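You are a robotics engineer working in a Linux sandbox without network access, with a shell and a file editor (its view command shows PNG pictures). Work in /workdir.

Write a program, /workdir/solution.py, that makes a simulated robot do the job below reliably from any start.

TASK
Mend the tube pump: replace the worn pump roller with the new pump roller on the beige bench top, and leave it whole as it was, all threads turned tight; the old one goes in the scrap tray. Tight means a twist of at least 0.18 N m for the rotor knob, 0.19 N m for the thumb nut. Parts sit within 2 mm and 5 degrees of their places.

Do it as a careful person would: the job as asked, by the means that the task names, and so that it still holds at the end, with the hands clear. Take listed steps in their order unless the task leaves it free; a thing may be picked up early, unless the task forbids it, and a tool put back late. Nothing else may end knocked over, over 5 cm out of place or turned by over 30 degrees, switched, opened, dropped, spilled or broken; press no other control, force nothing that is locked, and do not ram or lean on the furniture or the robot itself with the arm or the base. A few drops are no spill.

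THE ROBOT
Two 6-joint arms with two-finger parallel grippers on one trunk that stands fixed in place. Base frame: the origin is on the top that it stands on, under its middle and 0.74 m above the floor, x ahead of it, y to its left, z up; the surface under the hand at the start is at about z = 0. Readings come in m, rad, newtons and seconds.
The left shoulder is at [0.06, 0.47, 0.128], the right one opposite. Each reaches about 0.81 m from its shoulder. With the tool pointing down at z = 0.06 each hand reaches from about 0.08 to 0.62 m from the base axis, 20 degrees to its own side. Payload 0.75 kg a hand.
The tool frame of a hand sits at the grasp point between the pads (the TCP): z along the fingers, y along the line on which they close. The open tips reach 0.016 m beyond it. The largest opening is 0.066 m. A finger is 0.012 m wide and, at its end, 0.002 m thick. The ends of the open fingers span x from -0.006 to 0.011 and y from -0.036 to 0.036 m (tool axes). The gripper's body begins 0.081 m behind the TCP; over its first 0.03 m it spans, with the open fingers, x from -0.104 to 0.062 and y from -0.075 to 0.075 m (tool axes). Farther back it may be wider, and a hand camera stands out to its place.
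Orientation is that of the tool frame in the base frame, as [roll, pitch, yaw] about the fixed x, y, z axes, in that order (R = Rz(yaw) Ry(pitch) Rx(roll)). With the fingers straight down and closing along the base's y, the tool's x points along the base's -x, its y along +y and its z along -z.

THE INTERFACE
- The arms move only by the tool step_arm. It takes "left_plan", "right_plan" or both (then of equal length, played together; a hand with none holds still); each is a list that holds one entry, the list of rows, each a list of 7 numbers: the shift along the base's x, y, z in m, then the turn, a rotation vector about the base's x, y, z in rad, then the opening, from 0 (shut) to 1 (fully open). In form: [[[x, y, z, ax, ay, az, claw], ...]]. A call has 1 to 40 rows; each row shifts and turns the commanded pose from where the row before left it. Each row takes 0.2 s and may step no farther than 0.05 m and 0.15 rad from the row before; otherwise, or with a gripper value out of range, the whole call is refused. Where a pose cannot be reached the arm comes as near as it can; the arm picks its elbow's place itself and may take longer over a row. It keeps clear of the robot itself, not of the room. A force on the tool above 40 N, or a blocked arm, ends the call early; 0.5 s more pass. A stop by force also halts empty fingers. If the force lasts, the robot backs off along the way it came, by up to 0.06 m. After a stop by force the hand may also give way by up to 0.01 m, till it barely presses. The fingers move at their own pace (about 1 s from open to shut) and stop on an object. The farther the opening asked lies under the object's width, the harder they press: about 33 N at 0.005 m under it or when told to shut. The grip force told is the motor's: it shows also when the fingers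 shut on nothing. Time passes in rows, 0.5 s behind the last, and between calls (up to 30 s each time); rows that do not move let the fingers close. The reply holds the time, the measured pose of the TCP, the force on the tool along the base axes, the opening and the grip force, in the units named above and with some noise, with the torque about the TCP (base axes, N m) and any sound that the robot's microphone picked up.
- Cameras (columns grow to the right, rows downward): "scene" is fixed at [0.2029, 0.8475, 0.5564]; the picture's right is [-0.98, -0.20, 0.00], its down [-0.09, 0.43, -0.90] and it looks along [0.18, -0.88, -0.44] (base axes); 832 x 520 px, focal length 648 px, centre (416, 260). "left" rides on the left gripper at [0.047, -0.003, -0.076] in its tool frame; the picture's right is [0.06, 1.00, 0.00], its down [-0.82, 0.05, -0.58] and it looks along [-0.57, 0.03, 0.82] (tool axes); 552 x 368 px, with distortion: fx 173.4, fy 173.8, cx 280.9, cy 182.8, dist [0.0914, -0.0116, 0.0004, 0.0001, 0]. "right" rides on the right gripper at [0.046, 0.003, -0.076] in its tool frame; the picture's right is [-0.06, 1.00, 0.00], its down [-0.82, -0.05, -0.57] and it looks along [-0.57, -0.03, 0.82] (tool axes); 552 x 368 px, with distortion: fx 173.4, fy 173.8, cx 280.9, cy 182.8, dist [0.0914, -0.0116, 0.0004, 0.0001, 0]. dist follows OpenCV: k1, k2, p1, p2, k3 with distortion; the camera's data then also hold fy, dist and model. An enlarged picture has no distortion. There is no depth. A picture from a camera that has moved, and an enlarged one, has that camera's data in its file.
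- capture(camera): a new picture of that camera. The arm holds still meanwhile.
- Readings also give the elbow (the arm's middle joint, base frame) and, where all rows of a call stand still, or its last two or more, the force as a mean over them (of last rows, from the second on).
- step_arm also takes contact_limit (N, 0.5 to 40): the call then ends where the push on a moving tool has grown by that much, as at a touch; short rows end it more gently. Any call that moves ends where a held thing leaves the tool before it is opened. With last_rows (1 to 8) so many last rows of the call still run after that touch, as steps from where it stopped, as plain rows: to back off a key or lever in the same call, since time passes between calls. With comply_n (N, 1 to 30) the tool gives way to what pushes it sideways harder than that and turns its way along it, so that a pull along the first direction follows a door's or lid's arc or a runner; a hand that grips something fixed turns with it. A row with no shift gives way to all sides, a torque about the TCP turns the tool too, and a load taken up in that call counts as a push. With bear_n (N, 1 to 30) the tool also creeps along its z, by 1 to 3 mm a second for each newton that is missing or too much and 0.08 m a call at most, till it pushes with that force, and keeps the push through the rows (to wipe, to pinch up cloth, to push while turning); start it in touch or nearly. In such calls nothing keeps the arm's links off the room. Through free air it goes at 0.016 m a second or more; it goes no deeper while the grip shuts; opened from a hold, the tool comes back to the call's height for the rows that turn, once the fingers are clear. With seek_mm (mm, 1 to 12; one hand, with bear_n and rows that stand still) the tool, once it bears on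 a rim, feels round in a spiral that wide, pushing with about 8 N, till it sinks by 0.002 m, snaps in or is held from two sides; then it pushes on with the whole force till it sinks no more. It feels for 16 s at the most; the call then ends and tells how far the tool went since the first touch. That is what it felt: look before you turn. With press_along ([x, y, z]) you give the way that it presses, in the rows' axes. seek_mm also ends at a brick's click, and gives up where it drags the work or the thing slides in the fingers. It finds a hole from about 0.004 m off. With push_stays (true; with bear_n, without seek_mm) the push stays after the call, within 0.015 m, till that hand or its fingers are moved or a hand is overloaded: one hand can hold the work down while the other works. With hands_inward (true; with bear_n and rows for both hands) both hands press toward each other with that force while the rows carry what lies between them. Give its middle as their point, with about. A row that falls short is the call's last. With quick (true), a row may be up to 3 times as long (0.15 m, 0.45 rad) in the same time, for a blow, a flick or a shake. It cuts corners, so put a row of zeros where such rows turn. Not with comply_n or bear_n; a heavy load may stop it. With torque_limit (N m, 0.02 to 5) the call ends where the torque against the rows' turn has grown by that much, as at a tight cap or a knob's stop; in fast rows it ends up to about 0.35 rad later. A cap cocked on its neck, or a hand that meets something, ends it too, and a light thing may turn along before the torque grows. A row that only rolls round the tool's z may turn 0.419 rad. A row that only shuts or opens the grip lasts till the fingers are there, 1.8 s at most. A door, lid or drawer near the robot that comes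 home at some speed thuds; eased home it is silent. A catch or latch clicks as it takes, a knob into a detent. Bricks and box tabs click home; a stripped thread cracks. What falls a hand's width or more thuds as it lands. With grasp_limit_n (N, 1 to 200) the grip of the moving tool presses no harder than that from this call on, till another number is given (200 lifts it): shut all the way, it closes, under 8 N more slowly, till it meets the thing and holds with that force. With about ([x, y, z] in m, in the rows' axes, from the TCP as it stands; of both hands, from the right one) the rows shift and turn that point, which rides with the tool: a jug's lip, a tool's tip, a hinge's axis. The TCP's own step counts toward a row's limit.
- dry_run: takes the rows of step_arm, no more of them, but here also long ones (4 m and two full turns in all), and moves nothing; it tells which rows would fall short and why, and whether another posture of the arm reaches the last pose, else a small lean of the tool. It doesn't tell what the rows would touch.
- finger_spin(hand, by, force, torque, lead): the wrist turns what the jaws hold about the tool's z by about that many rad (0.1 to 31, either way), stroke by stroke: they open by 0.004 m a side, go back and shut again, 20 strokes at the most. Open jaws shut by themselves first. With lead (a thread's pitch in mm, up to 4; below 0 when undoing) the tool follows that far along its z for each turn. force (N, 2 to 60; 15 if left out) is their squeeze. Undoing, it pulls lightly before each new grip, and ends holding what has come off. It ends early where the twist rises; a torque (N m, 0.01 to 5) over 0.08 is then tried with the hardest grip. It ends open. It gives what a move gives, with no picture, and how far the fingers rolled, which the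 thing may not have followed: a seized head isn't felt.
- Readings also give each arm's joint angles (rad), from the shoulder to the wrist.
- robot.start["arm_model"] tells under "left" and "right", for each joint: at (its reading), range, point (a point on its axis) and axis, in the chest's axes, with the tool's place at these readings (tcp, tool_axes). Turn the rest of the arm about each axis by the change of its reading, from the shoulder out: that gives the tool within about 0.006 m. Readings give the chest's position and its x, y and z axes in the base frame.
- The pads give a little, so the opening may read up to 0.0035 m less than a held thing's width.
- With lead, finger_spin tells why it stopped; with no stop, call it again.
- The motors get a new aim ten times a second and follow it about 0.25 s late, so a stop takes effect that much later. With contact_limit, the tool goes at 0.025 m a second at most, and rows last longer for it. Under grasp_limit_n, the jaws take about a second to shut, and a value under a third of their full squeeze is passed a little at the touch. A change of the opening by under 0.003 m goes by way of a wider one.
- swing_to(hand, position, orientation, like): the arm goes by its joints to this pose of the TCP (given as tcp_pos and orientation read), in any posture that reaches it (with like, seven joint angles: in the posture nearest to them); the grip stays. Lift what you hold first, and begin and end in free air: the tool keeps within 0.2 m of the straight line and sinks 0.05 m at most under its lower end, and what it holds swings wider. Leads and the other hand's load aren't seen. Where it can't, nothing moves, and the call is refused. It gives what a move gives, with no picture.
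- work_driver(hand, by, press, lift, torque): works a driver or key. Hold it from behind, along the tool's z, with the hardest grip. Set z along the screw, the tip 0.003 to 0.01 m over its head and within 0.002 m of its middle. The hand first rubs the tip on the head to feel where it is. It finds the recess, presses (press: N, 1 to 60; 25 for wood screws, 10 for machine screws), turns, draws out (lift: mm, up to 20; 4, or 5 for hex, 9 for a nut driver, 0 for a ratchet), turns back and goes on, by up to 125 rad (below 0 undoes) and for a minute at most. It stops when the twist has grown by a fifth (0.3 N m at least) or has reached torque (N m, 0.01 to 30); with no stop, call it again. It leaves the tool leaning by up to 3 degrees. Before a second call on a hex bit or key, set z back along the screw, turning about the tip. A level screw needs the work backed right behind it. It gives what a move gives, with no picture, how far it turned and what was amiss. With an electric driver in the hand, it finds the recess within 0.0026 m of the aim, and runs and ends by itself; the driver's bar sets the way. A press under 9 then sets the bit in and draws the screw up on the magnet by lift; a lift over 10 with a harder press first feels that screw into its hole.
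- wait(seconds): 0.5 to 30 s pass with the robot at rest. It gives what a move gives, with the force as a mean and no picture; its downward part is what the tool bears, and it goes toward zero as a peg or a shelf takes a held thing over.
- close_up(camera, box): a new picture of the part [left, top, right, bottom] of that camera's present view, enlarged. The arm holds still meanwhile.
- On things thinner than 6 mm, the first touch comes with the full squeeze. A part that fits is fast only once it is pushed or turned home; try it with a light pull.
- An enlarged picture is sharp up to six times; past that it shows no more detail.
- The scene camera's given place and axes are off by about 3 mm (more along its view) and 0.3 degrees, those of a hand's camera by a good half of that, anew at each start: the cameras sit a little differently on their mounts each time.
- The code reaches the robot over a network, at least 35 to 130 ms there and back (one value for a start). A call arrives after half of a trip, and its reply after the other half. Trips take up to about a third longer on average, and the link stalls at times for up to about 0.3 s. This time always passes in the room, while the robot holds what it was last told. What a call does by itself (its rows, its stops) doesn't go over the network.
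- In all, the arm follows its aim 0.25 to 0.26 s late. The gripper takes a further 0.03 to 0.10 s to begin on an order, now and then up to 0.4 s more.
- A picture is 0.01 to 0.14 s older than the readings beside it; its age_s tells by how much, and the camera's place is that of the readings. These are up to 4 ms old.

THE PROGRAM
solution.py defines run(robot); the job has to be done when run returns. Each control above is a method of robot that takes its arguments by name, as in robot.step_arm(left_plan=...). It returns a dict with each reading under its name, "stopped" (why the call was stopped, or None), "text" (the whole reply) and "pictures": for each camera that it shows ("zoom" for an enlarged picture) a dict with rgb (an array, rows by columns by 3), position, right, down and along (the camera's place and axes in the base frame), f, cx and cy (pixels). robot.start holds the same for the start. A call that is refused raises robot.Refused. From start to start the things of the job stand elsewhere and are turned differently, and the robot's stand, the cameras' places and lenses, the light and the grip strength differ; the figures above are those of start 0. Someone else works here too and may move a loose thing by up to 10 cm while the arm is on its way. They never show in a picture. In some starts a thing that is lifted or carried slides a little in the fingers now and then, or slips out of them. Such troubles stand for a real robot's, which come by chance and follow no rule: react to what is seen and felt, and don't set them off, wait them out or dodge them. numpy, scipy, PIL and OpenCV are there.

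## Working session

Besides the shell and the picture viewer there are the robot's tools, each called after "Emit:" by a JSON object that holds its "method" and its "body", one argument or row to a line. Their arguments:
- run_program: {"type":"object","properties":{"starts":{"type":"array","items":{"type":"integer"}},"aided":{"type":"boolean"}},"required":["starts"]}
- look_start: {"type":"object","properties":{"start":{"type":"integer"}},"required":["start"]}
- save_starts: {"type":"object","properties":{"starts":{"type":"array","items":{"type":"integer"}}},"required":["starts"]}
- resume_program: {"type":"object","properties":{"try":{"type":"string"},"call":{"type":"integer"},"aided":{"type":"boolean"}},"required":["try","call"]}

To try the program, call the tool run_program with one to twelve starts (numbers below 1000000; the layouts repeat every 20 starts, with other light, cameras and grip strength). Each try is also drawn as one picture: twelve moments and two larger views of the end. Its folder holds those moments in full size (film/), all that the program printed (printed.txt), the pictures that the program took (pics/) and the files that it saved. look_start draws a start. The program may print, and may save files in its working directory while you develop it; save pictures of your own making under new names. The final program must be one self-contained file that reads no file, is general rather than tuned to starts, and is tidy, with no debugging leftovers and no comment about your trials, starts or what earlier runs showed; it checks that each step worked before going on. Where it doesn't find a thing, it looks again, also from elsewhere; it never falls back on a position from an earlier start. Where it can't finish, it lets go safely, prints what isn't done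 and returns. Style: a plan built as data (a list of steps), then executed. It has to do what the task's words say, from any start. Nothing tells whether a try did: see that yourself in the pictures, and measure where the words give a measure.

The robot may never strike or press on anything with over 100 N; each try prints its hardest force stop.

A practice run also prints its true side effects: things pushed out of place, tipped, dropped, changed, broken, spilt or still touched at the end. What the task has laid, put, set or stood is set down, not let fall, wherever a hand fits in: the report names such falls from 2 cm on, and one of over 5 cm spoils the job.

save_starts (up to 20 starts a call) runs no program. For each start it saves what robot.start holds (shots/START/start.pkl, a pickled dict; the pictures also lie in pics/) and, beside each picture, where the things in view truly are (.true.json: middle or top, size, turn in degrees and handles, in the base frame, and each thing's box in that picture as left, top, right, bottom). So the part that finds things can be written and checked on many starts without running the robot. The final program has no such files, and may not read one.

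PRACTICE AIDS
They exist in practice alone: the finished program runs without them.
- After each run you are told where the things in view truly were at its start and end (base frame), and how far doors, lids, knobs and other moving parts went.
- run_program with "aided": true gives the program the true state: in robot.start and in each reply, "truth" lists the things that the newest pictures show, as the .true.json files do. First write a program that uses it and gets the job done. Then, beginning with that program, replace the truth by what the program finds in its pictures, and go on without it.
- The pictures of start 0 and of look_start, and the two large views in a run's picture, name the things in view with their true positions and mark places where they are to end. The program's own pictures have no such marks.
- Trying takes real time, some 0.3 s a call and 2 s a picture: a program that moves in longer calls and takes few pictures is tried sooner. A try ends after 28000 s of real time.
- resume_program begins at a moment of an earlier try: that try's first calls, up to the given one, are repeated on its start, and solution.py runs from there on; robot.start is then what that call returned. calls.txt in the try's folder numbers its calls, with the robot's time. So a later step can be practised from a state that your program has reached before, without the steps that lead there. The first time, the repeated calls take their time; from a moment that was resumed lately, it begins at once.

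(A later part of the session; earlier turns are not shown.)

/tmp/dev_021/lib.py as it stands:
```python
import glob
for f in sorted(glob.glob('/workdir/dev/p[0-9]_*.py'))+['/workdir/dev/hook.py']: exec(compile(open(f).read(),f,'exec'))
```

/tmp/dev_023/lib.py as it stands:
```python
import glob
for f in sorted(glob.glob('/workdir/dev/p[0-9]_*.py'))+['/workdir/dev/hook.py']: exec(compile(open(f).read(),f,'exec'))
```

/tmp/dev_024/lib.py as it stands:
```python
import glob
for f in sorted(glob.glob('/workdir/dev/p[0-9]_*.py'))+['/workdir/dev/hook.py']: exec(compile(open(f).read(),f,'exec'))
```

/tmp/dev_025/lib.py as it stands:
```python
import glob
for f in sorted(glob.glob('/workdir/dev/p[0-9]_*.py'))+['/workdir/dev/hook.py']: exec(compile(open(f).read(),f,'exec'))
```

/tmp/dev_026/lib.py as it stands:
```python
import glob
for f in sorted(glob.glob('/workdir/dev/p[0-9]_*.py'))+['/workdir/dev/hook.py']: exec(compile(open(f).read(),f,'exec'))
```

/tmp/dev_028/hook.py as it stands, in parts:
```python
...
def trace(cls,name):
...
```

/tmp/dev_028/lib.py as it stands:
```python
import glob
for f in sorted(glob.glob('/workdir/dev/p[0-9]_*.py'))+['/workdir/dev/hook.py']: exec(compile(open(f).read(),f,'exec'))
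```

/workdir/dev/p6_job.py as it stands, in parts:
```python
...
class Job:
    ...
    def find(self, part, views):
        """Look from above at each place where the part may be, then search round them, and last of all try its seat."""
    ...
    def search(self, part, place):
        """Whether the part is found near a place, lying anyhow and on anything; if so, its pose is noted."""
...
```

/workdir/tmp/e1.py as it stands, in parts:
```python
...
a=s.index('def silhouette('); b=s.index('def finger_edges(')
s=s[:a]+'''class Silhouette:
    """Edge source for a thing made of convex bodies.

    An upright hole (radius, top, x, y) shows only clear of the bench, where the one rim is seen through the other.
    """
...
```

View /workdir/tmp/a.png

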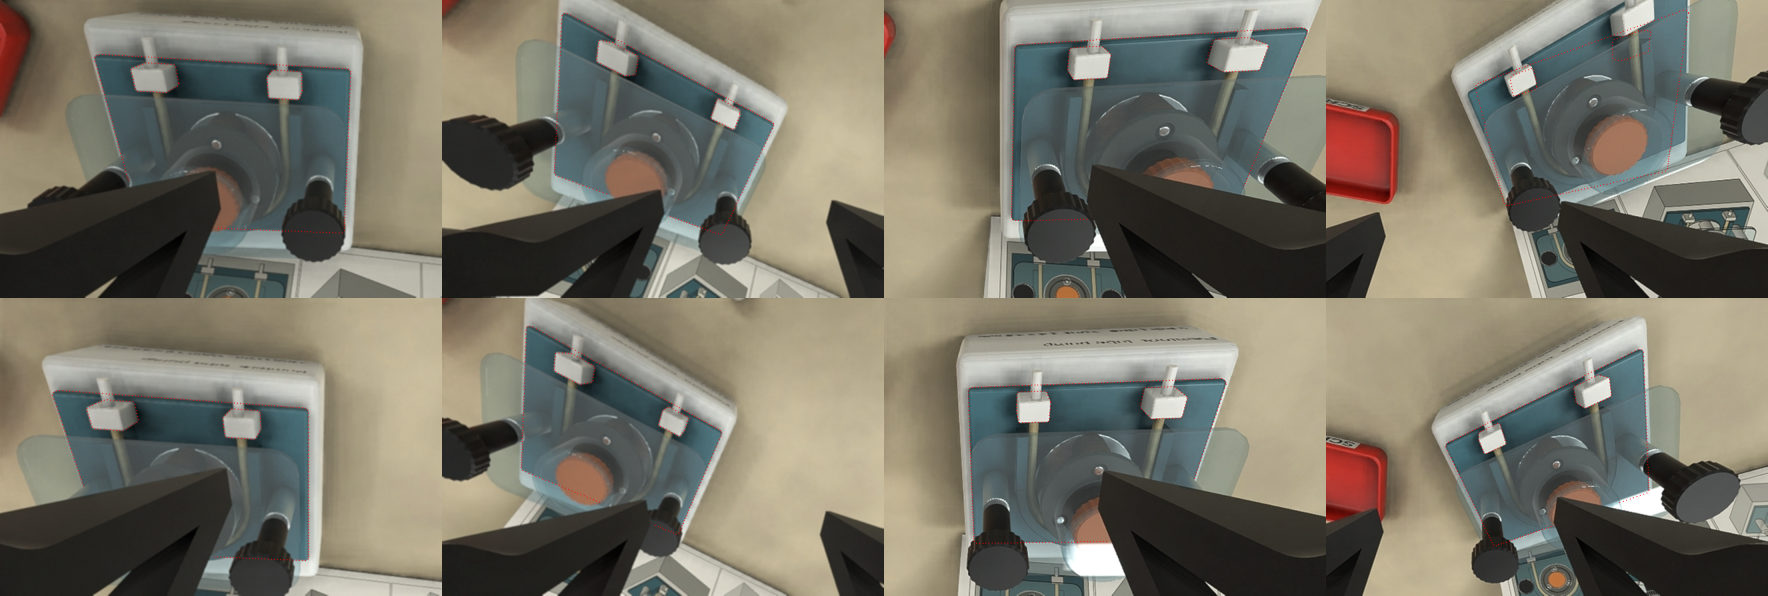

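```bash
cd /workdir; cat > tmp/t3.py <<'E'
exec(open('/workdir/dev/lib.py').read())
import re
# fitted height of the upright disc at sightings, and shares of first sightings in find
Z=[];S={}
for run in sorted(glob.glob('runs/02[4-9]_start*')):
    if not os.path.exists(run+'/views.pkl'): continue
    VV=pickle.load(open(run+'/views.pkl','rb')); T=open(run+'/trace.txt').read().split('\n')
    for k,l in enumerate(T):
        m=re.search(r'\] sight\((left|right) (.*?)\) True',l)
        if not m: continue
        j=k-1; sh=[]
        while 'fit_resting' in T[j]: sh.append(float(re.search(r'resting (\S+?)/',T[j])[1])); vi=int(re.search(r'v(\d+)',T[j])[1]); j-=1
        if not sh: continue
        if '] find(' in T[k+1]: S.setdefault(m[2].split()[-1] if 'roller' not in m[2] else m[2],[]).append((max(sh),run[5:]))
        if m[2]=='disc' and len(sh)==1:
            f=VV[vi]['fits'][0]; Z.append((round(f[2][2,3]*1000-f[1][2,3]*1000,1),round(VV[vi]['camera'][2,3],2),run[5:]))
for k,v in S.items(): v.sort(); print(k,len(v),v[:7])
z=np.array([a[0] for a in Z]); h=np.array([a[1] for a in Z])
for lo,hi in((0,.17),(.17,.32),(.32,1)): q=np.sort(z[(h>lo)&(h<=hi)]); print(lo,hi,len(q),q[:4],np.median(q),q[-12:])
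print([a for a in Z if a[0]>2.5])
E
python3 tmp/t3.py | cut -c1-900
```

```text
new roller 137 [(0.79, '024_start45'), (0.82, '025_start43'), (0.82, '028_start220'), (0.85, '026_start101'), (0.85, '026_start108'), (0.85, '028_start238'), (0.85, '029_start246')]
nut 311 [(0.7, '029_start253'), (0.77, '029_start253'), (0.84, '029_start240'), (0.86, '025_start52'), (0.86, '025_start52'), (0.88, '027_start200'), (0.9, '027_start200')]
guard 121 [(0.58, '029_start246'), (0.71, '024_start45'), (0.9, '025_start45'), (0.93, '025_start46'), (0.93, '029_start253'), (0.95, '025_start40'), (0.95, '027_start208')]
knob 104 [(0.65, '024_start54'), (0.81, '025_start46'), (0.86, '024_start45'), (0.86, '025_start52'), (0.86, '028_start234'), (0.86, '028_start234'), (0.88, '024_start44')]
worn roller 117 [(0.57, '024_start52'), (0.58, '024_start58'), (0.6, '025_start50'), (0.62, '024_start50'), (0.64, '025_start45'), (0.64, '025_start58'), (0.65, '025_start56')]
disc 35 [(0.58, '029_start240'), (0.59, '029_start244'), (0.6, '029_start244'), (0.61, '029_start244'), (0.64, '029_start244'), (0.96, '025_start45'), (0.96, '025_start45')]
0 0.17 87 [-1.2 -1.  -0.9 -0.8] 0.0 [1.1 1.2 1.2 1.2 1.3 1.5 1.5 1.9 1.9 2.1 2.6 3.2]
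0.17 0.32 44 [-1.  -1.  -1.  -0.8] -0.1 [0.1 0.1 0.1 0.2 0.2 0.3 0.4 0.5 0.6 0.9 2.5 5.9]
0.32 1 30 [-0.2 -0.2  0.   0.3] 1.1 [1.4 1.4 1.4 1.4 1.5 1.5 1.5 1.6 1.6 1.6 1.8 2.4]
[(np.float64(3.2), np.float64(0.14), '025_start51'), (np.float64(2.6), np.float64(0.14), '026_start103'), (np.float64(5.9), np.float64(0.23), '029_start240')]
```

```bash
cd /workdir; wc -l dev/p*.py; cat dev/build.sh; ls dev tmp | head -120
```

```text
  100 dev/p1_geom.py
  328 dev/p2_vision.py
  320 dev/p3_arm.py
   83 dev/p4_bench.py
  208 dev/p5_parts.py
  727 dev/p6_job.py
 1766 total
# usage: build.sh [statefile stepindex]
cd /workdir; cat dev/p[0-9]_*.py dev/hook.py dev/x3.py > solution.py
if [ -n "$1" ]; then R="execute(robot,restore('$1',robot),PLAN[$2:$3])"; else R="_run(robot)"; fi
python3 - "$R" <<'P'
import sys,ast
s=open('/workdir/solution.py').read().replace('    RESUME','    '+sys.argv[1]); ast.parse(s); open('/workdir/solution.py','w').write(s)
P
date
dev:
base0.py
build.sh
build_drop.sh
hook.py
k0.py
lib.py
m1.py
m2.py
m3.py
m4.py
m5.py
m6.py
m7.py
p1_geom.py
p2_vision.py
p3_arm.py
p4_bench.py
p5_parts.py
p6_job.py
v0.py
x1.py
x2.py
x3.py
x4.py
x5.py
x6.py
x7.py
x8.py

tmp:
a.png
a1.py
a2.py
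a3.py
b.png
b1.py
b2.py
b3.py
b4.py
blend.npy
c1.py
c2.py
c3.py
c4.py
c5.py
c6.py
c7.out
c7.py
cases.pkl
cases.py
d1.py
d2.py
d3.py
d4.py
d5.py
d6.py
d7.py
d8.py
d9.py
e1.py
e2.py
e22.py
e23.py
e24.py
e3.py
e4.py
e5.py
e6.py
e7.py
ed.py
f1.py
f2.py
f3.py
f4.py
f5.py
f6.py
f7.py
f8.py
f9.py
fing.pkl
g1.py
held.py
jq.py
lg.py
m.png
m2.png
o1.txt
o2.txt
o3.txt
o4.txt
pm.py
s0.py
s1.py
s2.py
s3.py
s4.py
scenes0.png
scenes1.png
scenes2.png
slips.py
t1.py
t2.py
t3.py
tr.py
v1.py
v2.py
v3.py
```

```bash
cd /workdir; cat dev/p1_geom.py dev/p2_vision.py
```

```text
import contextlib
import copy
import re
from dataclasses import dataclass, replace

import cv2
import numpy as np
from scipy.optimize import least_squares
from scipy.spatial.transform import Rotation

inv, norm = np.linalg.inv, np.linalg.norm
UP = np.array([0.0, 0.0, 1.0])


class Trouble(Exception):
    """A step did not work."""


class Moved(Trouble):
    """A loose part is seen to lie otherwise than was thought."""


# ---------------------------------------------------------------- geometry

def frame(place=(0, 0, 0), turn=(0, 0, 0)):
    """Pose matrix from a position and a rotation vector."""
    pose = np.eye(4)
    pose[:3, :3] = cv2.Rodrigues(np.array(turn, float))[0]
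    pose[:3, 3] = place
    return pose


def upright(x, y, z=0.0, yaw=0.0):
    return frame((x, y, z), (0, 0, yaw))


def shifted(pose, shift):
    return frame(shift) @ pose


def at_height(pose, z):
    return shifted(pose, UP * (z - pose[2, 3]))


def swivelled(pose, yaw):
    """The pose, turned where it stands about the vertical."""
    return upright(*pose[:3, 3], yaw) @ shifted(pose, -pose[:3, 3])


def apply(pose, points):
    return np.asarray(points, float) @ pose[:3, :3].T + pose[:3, 3]


def between(start, goal):
    """Shift and rotation vector, along the base axes, that lead from one pose to another."""
    turn = Rotation.from_matrix(goal[:3, :3] @ start[:3, :3].T).as_rotvec()
    return goal[:3, 3] - start[:3, 3], turn


def heading(pose):
    return np.arctan2(pose[1, 0], pose[0, 0])


def tilt(pose):
    return np.arccos(np.clip(pose[2, 2], -1, 1))


def wrapped(angle, period=2 * np.pi):
    return (angle + period / 2) % period - period / 2


def pointing_down(place, yaw=0.0, lean=0.0):
    """Tool pose with the camera facing along `yaw`; `lean` tips the wrist to the camera's side."""
    return frame(place, (0, 0, yaw)) @ frame(turn=(0, -lean, 0)) @ np.diag([-1.0, 1, -1, 1])


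def facing(tool):
    """The yaw along which a tool's camera faces."""
    return np.arctan2(-tool[0, 1], tool[1, 1])


def block(low, high, rounding=0.0):
    """Corner points of a box with rounded edges."""
    ways = np.array([(i, j, 3 - i - j) for i in range(4) for j in range(4 - i)], float)
    ways /= norm(ways, axis=1, keepdims=True)
    middle, half = np.add(low, high) / 2, np.subtract(high, low) / 2
    signs = [(x, y, z) for x in (-1, 1) for y in (-1, 1) for z in (-1, 1)]
    return np.vstack([middle + np.array(s) * (half - rounding + rounding * ways) for s in signs])


def ring(radius, z, x=0.0, y=0.0, count=48):
    angle = np.arange(count) * 2 * np.pi / count
    return np.c_[x + radius * np.cos(angle), y + radius * np.sin(angle), np.full(count, z)]


def drum(radius, foot, top, bevel=0.0, x=0.0, y=0.0):
    """Corner points of an upright cylinder with bevelled rims."""
    rims = ((radius - bevel, foot), (radius, foot + bevel), (radius, top - bevel), (radius - bevel, top))
    return np.vstack([ring(r, z, x, y) for r, z in rims])


# ---------------------------------------------------------------- fitting outlines to pictures

BENCH_COLOUR = np.array([190.0, 178.0, 148.0])
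HAZE = np.array([49.0, 58.0, 58.0])    # the light that the clear guard adds to what is seen through it
FINGER_TIP = np.array([(0.01325, 0.0235, -0.02), (0.00835, 0.0016, 0.016), (0.00835, -0.0001, 0.016),
                       (-0.00167, -0.0001, 0.016), (-0.01115, 0.0025, -0.01)])
FINGER_BACK = np.array([(-0.024, 0.006, -0.045), (-0.024, 0.045, -0.045), (0.015, 0.045, -0.035)])


def tealness(rgb):
    return (rgb[..., 1] + rgb[..., 2] - 2 * rgb[..., 0]) / (rgb.sum(-1) + 30)


def redness(rgb):
    return (rgb[..., 0] - rgb[..., 1]) / (rgb.sum(-1) + 30)


def blueness(rgb):
    return rgb[..., 2] / (rgb.sum(-1) + 1)


def off_beige(rgb):
    """How far a colour's hue lies from the bench's."""
    return norm(rgb / (rgb.sum(-1, keepdims=True) + 1) - BENCH_COLOUR / BENCH_COLOUR.sum(), axis=-1)


def is_beige(rgb):
    return (off_beige(rgb) < 0.022) & (rgb.sum(-1) > 0.45 * BENCH_COLOUR.sum())


def is_red(rgb):
    return (redness(rgb) > 0.17) & (rgb[..., 1] < 1.25 * rgb[..., 2])


def is_black(rgb):
    return (rgb.max(-1) < np.where(blueness(rgb) > 0.29, 105, 60)) & (abs(tealness(rgb)) < 0.15)


def is_orange(rgb):
    return (redness(rgb) > 0.13) & (rgb[..., 1] > 1.25 * rgb[..., 2]) & (rgb[..., 0] > 120)


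def is_brown(rgb):
    return (redness(rgb) > 0.055) & (rgb[..., 1] > 1.15 * rgb[..., 2]) & (rgb[..., 0] < 160)


def is_tinted(rgb):
    return (tealness(rgb) > -0.068) & (tealness(rgb) < 0.2) & (rgb.max(-1) > 80) & (rgb.max(-1) < 215)


def is_white(rgb):
    return (blueness(rgb) > 0.308) & (abs(tealness(rgb)) < 0.06) & (rgb.min(-1) > 130)


def sample(image, pixels):
    grid = np.asarray(pixels, np.float32).reshape(len(pixels), -1, 2)
    found = cv2.remap(image, grid, None, cv2.INTER_LINEAR, borderMode=cv2.BORDER_REPLICATE)
    return found.reshape(pixels.shape[:-1] + image.shape[2:])


class View:
    """An undistorted picture with the pose of its camera."""

    def __init__(self, picture, camera, gains):
        self.rgb = (picture["rgb"] * gains).astype(np.float32)
        self.height, self.width = self.rgb.shape[:2]
        self.focal = picture["f"]
        self.centre = np.array([picture["cx"], picture["cy"]]) - 0.5
        self.camera = camera
        self.hidden = np.zeros((self.height, self.width), np.uint8)

    def project(self, points):
        local = apply(inv(self.camera), points)
        return local[..., :2] / np.maximum(local[..., 2:], 0.005) * self.focal + self.centre

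    def on_level(self, pixels, z):
        """Where the rays through these pixels meet the level z."""
        flat = (np.asarray(pixels, float) - self.centre) / self.focal
        rays = np.concatenate([flat, np.ones_like(flat[..., :1])], -1) @ self.camera[:3, :3].T
        return self.camera[:3, 3] + rays * (z - self.camera[2, 3]) / np.minimum(rays[..., 2:], -1e-3)

    def nearest(self, pixels):
        """Row and column of the pixel nearest to each of these."""
        columns, rows = np.moveaxis(np.clip(pixels + 0.5, 0, (self.width - 1, self.height - 1)).astype(int), -1, 0)
        return rows, columns

    def shows(self, pixels, margin=3):
        u, v = pixels[..., 0], pixels[..., 1]
        inside = (u > margin) & (u < self.width - 1 - margin) & (v > margin) & (v < self.height - 1 - margin)
        return inside & (self.hidden[self.nearest(pixels)] == 0)

    def cover(self, points, grow=0):
        """Mask of the pixels that a convex body takes up."""
        mask = np.zeros_like(self.hidden)
        hull = cv2.convexHull(np.clip(self.project(points), -5000, 5000).round().astype(np.int32))
        cv2.fillConvexPoly(mask, hull, 1)
        if grow:
            cv2.polylines(mask, [hull], True, int(grow > 0), 2 * abs(grow))
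        return mask

    def hide(self, points, grow=4):
        self.hidden |= self.cover(points, grow)

    def outline(self, points, spacing=4.0):
        """Points along the silhouette of a convex body, with their outward normals in the picture."""
        pixels = self.project(points)
        first = cv2.convexHull(pixels.astype(np.float32), returnPoints=False)[:, 0]
        second = np.roll(first, -1)
        sides = pixels[second] - pixels[first]
        lengths = norm(sides, axis=1) + 1e-9
        marks = np.r_[0, np.cumsum(lengths)]
        along = np.arange(0, min(marks[-1], 20000) - 1e-6, spacing)
        side = np.searchsorted(marks, along, side="right") - 1
        share = ((along - marks[side]) / lengths[side])[:, None]
        normals = np.c_[sides[side, 1], -sides[side, 0]] / lengths[side, None]
        return points[first[side]] * (1 - share) + points[second[side]] * share, normals


# Edge rules: from the colours just inside and just outside of an edge, how well it suits a body.

def teal_on_white(inner, outer):
    suits = (tealness(inner) > 0.07) & (tealness(outer) < tealness(inner) - 0.04)
    return (outer[..., 0] - inner[..., 0]) * suits


def white_on_teal(inner, outer):
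    return teal_on_white(outer, inner)


def dark(inner, outer):
    contrast = np.maximum(outer.max(-1) - inner.max(-1), 200 * (tealness(outer) - tealness(inner)))
    return contrast * (inner.max(-1) < 125) * (tealness(inner) < 0.1)


def brown(inner, outer):
    return dark(0.7 * inner, 0.7 * outer) / 0.7


def orange(inner, outer):
    return 400 * (redness(inner) - redness(outer)) * (redness(inner) > 0.09)


def tinted(inner, outer):
    return 900 * (np.minimum(tealness(inner), 0) - np.minimum(tealness(outer), 0))


def hazy(inner, outer):
    haze = inner - 0.56 * outer
    glow = np.clip(haze @ HAZE / (HAZE @ HAZE), 0.6, 1.3)[..., None]
    return np.maximum(tinted(inner, outer), norm(inner - outer, axis=-1) - 1.5 * norm(haze - glow * HAZE, axis=-1))


def white(inner, outer):
    return 0.5 * (inner[..., 2] - outer[..., 2]) + 0.4 * tinted(inner, outer)


def find_edges(view, pixels, normals, rule, reach):
    """Offset along each normal to the best edge within reach, and that edge's strength."""
    steps = np.arange(-reach - 4, reach + 4.1, 0.5)
    line = pixels[:, None] + normals[:, None] * steps[None, :, None]
    across = normals[:, None, ::-1] * (-1, 1)
    colours = sum(sample(view.rgb, line + k * across) for k in (-1, 0, 1)) / 3
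    wide = rule(colours[:, :-8], colours[:, 8:])
    steps = steps[4:-4]
    sharp = norm(colours[:, 6:-2] - colours[:, 2:-6], axis=-1)
    score = np.sqrt(np.maximum(wide, 0) * sharp) * (1 - 0.4 * (steps / (reach + 2)) ** 2)
    best, row = np.argmax(score[:, 4:-4], axis=1) + 4, np.arange(len(pixels))
    near = best[:, None] + np.arange(-2, 3)
    peak = near[row, np.argmax(sharp[row[:, None], near], axis=1)]
    before, at, after = (sharp[row, peak + k] for k in (-2, 0, 2))
    fine = np.clip(0.5 * (before - after) / np.minimum(before - 2 * at + after, -1e-6), -0.6, 0.6)
    return steps[peak] + fine, wide[row, best]


class Silhouette:
    """Edge source for a thing made of convex bodies.

    An upright hole (radius, top, x, y) shows only clear of the bench, where the one rim is seen through the other.
    """

    def __init__(self, rule, *bodies, holes=()):
        self.rule, self.bodies, self.holes = rule, bodies, holes

    def __call__(self, view, pose):
        placed = [apply(pose, points) for points in self.bodies]
        for points in placed:
            rim, normals = view.outline(points)
            pixels = view.project(rim)
            keep = view.shows(pixels)
            for other in placed:
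                if other is not points:
                    keep &= sample(view.cover(other, 2), pixels) == 0
            yield rim[keep], normals[keep], self.rule
        for radius, top, x, y in self.holes if pose[2, 3] > 0.01 else ():
            rims = [apply(pose, ring(radius, z, x, y)) for z in (0, top)]
            for near, far in (rims, rims[::-1]):
                rim, normals = view.outline(near, 3)
                pixels = view.project(rim)
                keep = view.shows(pixels) & (sample(view.cover(far), pixels) > 0)
                yield rim[keep], -normals[keep], self.rule


def finger_edges(gap):
    """Edge source for the two fingertips, in the tool's frame."""
    def source(view, pose):
        for side in (-1, 1):
            corners = apply(pose, (FINGER_TIP + (0, gap / 2, 0)) * (1, side, 1))
            pixels = view.project(corners)
            for first, low, high in ((0, 0.5, 0.9), (2, 0.15, 0.85), (3, 0.1, 0.6)):
                way = pixels[first + 1] - pixels[first]
                normal = side * np.array([-way[1], way[0]]) / norm(way)
                share = np.linspace(low, high, 16)[:, None]
                yield corners[first] + share * (corners[first + 1] - corners[first]), np.tile(normal, (16, 1)), dark
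    return source


class Fit:
    """A body's pose, refined until its edges lie on those in the pictures.

    `freedom` holds how far the pose may be off along and about its own axes. `share` is the part
    of the visible outline that was found in place, `count` the number of those edge points.
    """

    def __init__(self, views, source, pose, freedom, reaches=(8, 5, 3, 2), strength=14):
        freedom = np.maximum(freedom, 1e-7)
        self.pose, self.share, self.count = pose, 0.0, 0
        change = np.zeros(6)
        for reach in reaches:
            slopes, offsets, total = [np.zeros((0, 6))], [np.zeros(0)], 0
            for view in views:
                for points, normals, rule in source(view, self.pose):
                    if len(points):
                        offset, found = find_edges(view, view.project(points), normals, rule, reach)
                        slopes.append(self._slopes(view, points, normals)[found > strength])
                        offsets.append(offset[found > strength])
                        total += len(points)
            slopes, offsets, step = np.vstack(slopes), np.concatenate(offsets), np.zeros(6)
            for width in np.linspace(reach, 0.3 + reach / 8, 6):
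                weights = 1 / (1 + ((offsets - slopes @ step) / width) ** 2) ** 2
                stiffness = slopes.T @ (slopes * weights[:, None]) + np.diag(freedom ** -2.0)
                step = np.linalg.solve(stiffness, slopes.T @ (weights * offsets) - change / freedom ** 2)
            change += step
            self.pose = self.pose @ frame(step[:3], step[3:])
            self.count = int(np.sum(abs(offsets - slopes @ step) < 1.2))
            self.share = self.count / max(total, 1)

    def _slopes(self, view, points, normals):
        """How far each edge point moves along its normal as the pose changes."""
        local = apply(inv(view.camera), points)
        flat = local[:, :2] / local[:, 2:]
        pull = np.c_[normals, -np.sum(normals * flat, axis=1)] * view.focal / local[:, 2:]
        pull = pull @ view.camera[:3, :3].T @ self.pose[:3, :3]
        return np.c_[pull, np.cross(apply(inv(self.pose), points), pull)]



# ---------------------------------------------------------------- searching pictures for a thing in any pose

CORNER_WAYS, NORMALS = (ring(1, 0, count=32)[first::2, :2].astype(np.float32) for first in (0, 1))


class Evidence:
    """How much each pixel of a view looks like a thing's outline, for each way that the outline may face."""

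    def __init__(self, view, edges, colour):
        self.view, self.bodies = view, [np.float32(body[::4].T) for body in edges.bodies]
        self.colour = cv2.blur(np.float32(colour(view.rgb)), (5, 5))
        self.pixels = np.dstack(np.meshgrid(np.arange(view.width), np.arange(view.height)))
        beside = [sample(cv2.GaussianBlur(view.rgb, (0, 0), 0.8), self.pixels + 2 * normal) for normal in NORMALS]
        self.distances = []
        for index in range(len(NORMALS)):
            outer, left, inner, right = (beside[index - turn] for turn in (0, 4, 8, 12))
            edge = (edges.rule(inner, outer) > 14) & (2 * norm(left - right, axis=-1) < norm(inner - outer, axis=-1))
            self.distances.append(cv2.distanceTransform(np.uint8(~edge | (view.hidden > 0)), cv2.DIST_L2, 3))

    def vote(self, points):
        """How far the view shows the thing's colour at each of these points."""
        pixels = self.view.project(points)
        return np.where(self.view.shows(pixels), self.colour[self.view.nearest(pixels)], 0.3)

    def maps(self, blur):
        """The worth of an outline at each pixel: near a fitting edge, in little clutter, with the colour inside."""
        width, maps = blur * self.view.focal, []
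        for normal, distance in zip(NORMALS, self.distances):
            near = np.maximum(1 - distance / width, 0)
            colour = sample(self.colour, self.pixels - normal * (width / 2 + 3))
            maps.append(near - 0.5 * cv2.blur(near, (int(4 * width + 15),) * 2) - 0.3 * (1 - colour))
        return np.where(self.view.shows(self.pixels), maps, 0.1)

    def polygon(self, body, poses):
        """The corners of a convex body's outline in the picture, for each of many poses."""
        local = np.float32(inv(self.view.camera) @ poses)
        points = local[:, :3, :3] @ body + local[:, :3, 3:]
        flat = points[:, :2] / np.maximum(points[:, 2:], 0.005)
        corners = np.take_along_axis(flat, np.argmax(CORNER_WAYS @ flat, axis=2)[:, None], 2).swapaxes(1, 2)
        return corners * self.view.focal + self.view.centre

    def likeness(self, poses, blur):
        """The mean worth of the thing's outline in each of many poses."""
        maps, scores = self.maps(blur), []
        for batch in np.array_split(poses, len(poses) // 1000 + 1):
            polygons, worth, length = [self.polygon(body, batch) for body in self.bodies], 0, 0
            for corners in polygons:
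                sides = np.roll(corners, -1, axis=1) - corners
                pixels = corners + np.linspace(0.1, 0.9, 5)[:, None, None, None] * sides
                weights = np.broadcast_to(norm(sides, axis=-1), pixels.shape[:-1])
                for other in polygons:
                    if other is not corners:
                        weights = weights * np.any(pixels @ CORNER_WAYS.T > np.sum(other * CORNER_WAYS, -1)[:, None], -1)
                worth += np.sum(weights * maps[(np.arange(len(NORMALS)), *self.view.nearest(pixels))], axis=(0, 2))
                length += np.sum(weights, axis=(0, 2))
            scores.append(worth / length)
        return np.concatenate(scores)


def climb(score, places, turns, stride, rng, climbers=200, tries=20):
    """The best (score, place, turn) reached from the likeliest of many starts, by ever finer random steps."""
    best = np.argsort(-score(places, turns, 0.03))[:climbers]
    for spread in np.geomspace(1, 0.15, 10):
        steps = spread * rng.normal(size=(climbers * tries, 6)) * rng.random((climbers * tries, 1))
        steps[::tries] = 0
        starts = np.repeat(best, tries)
        places, turns = places[starts] + stride * steps[:, :3], Rotation.from_rotvec(0.35 * steps[:, 3:]) * turns[starts]
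        scores = score(places, turns, 0.003 + 0.027 * spread)
        best = scores.reshape(climbers, tries).argmax(1) + tries * np.arange(climbers)
    top = int(scores.argmax())
    return scores[top], places[top], turns[top]
```

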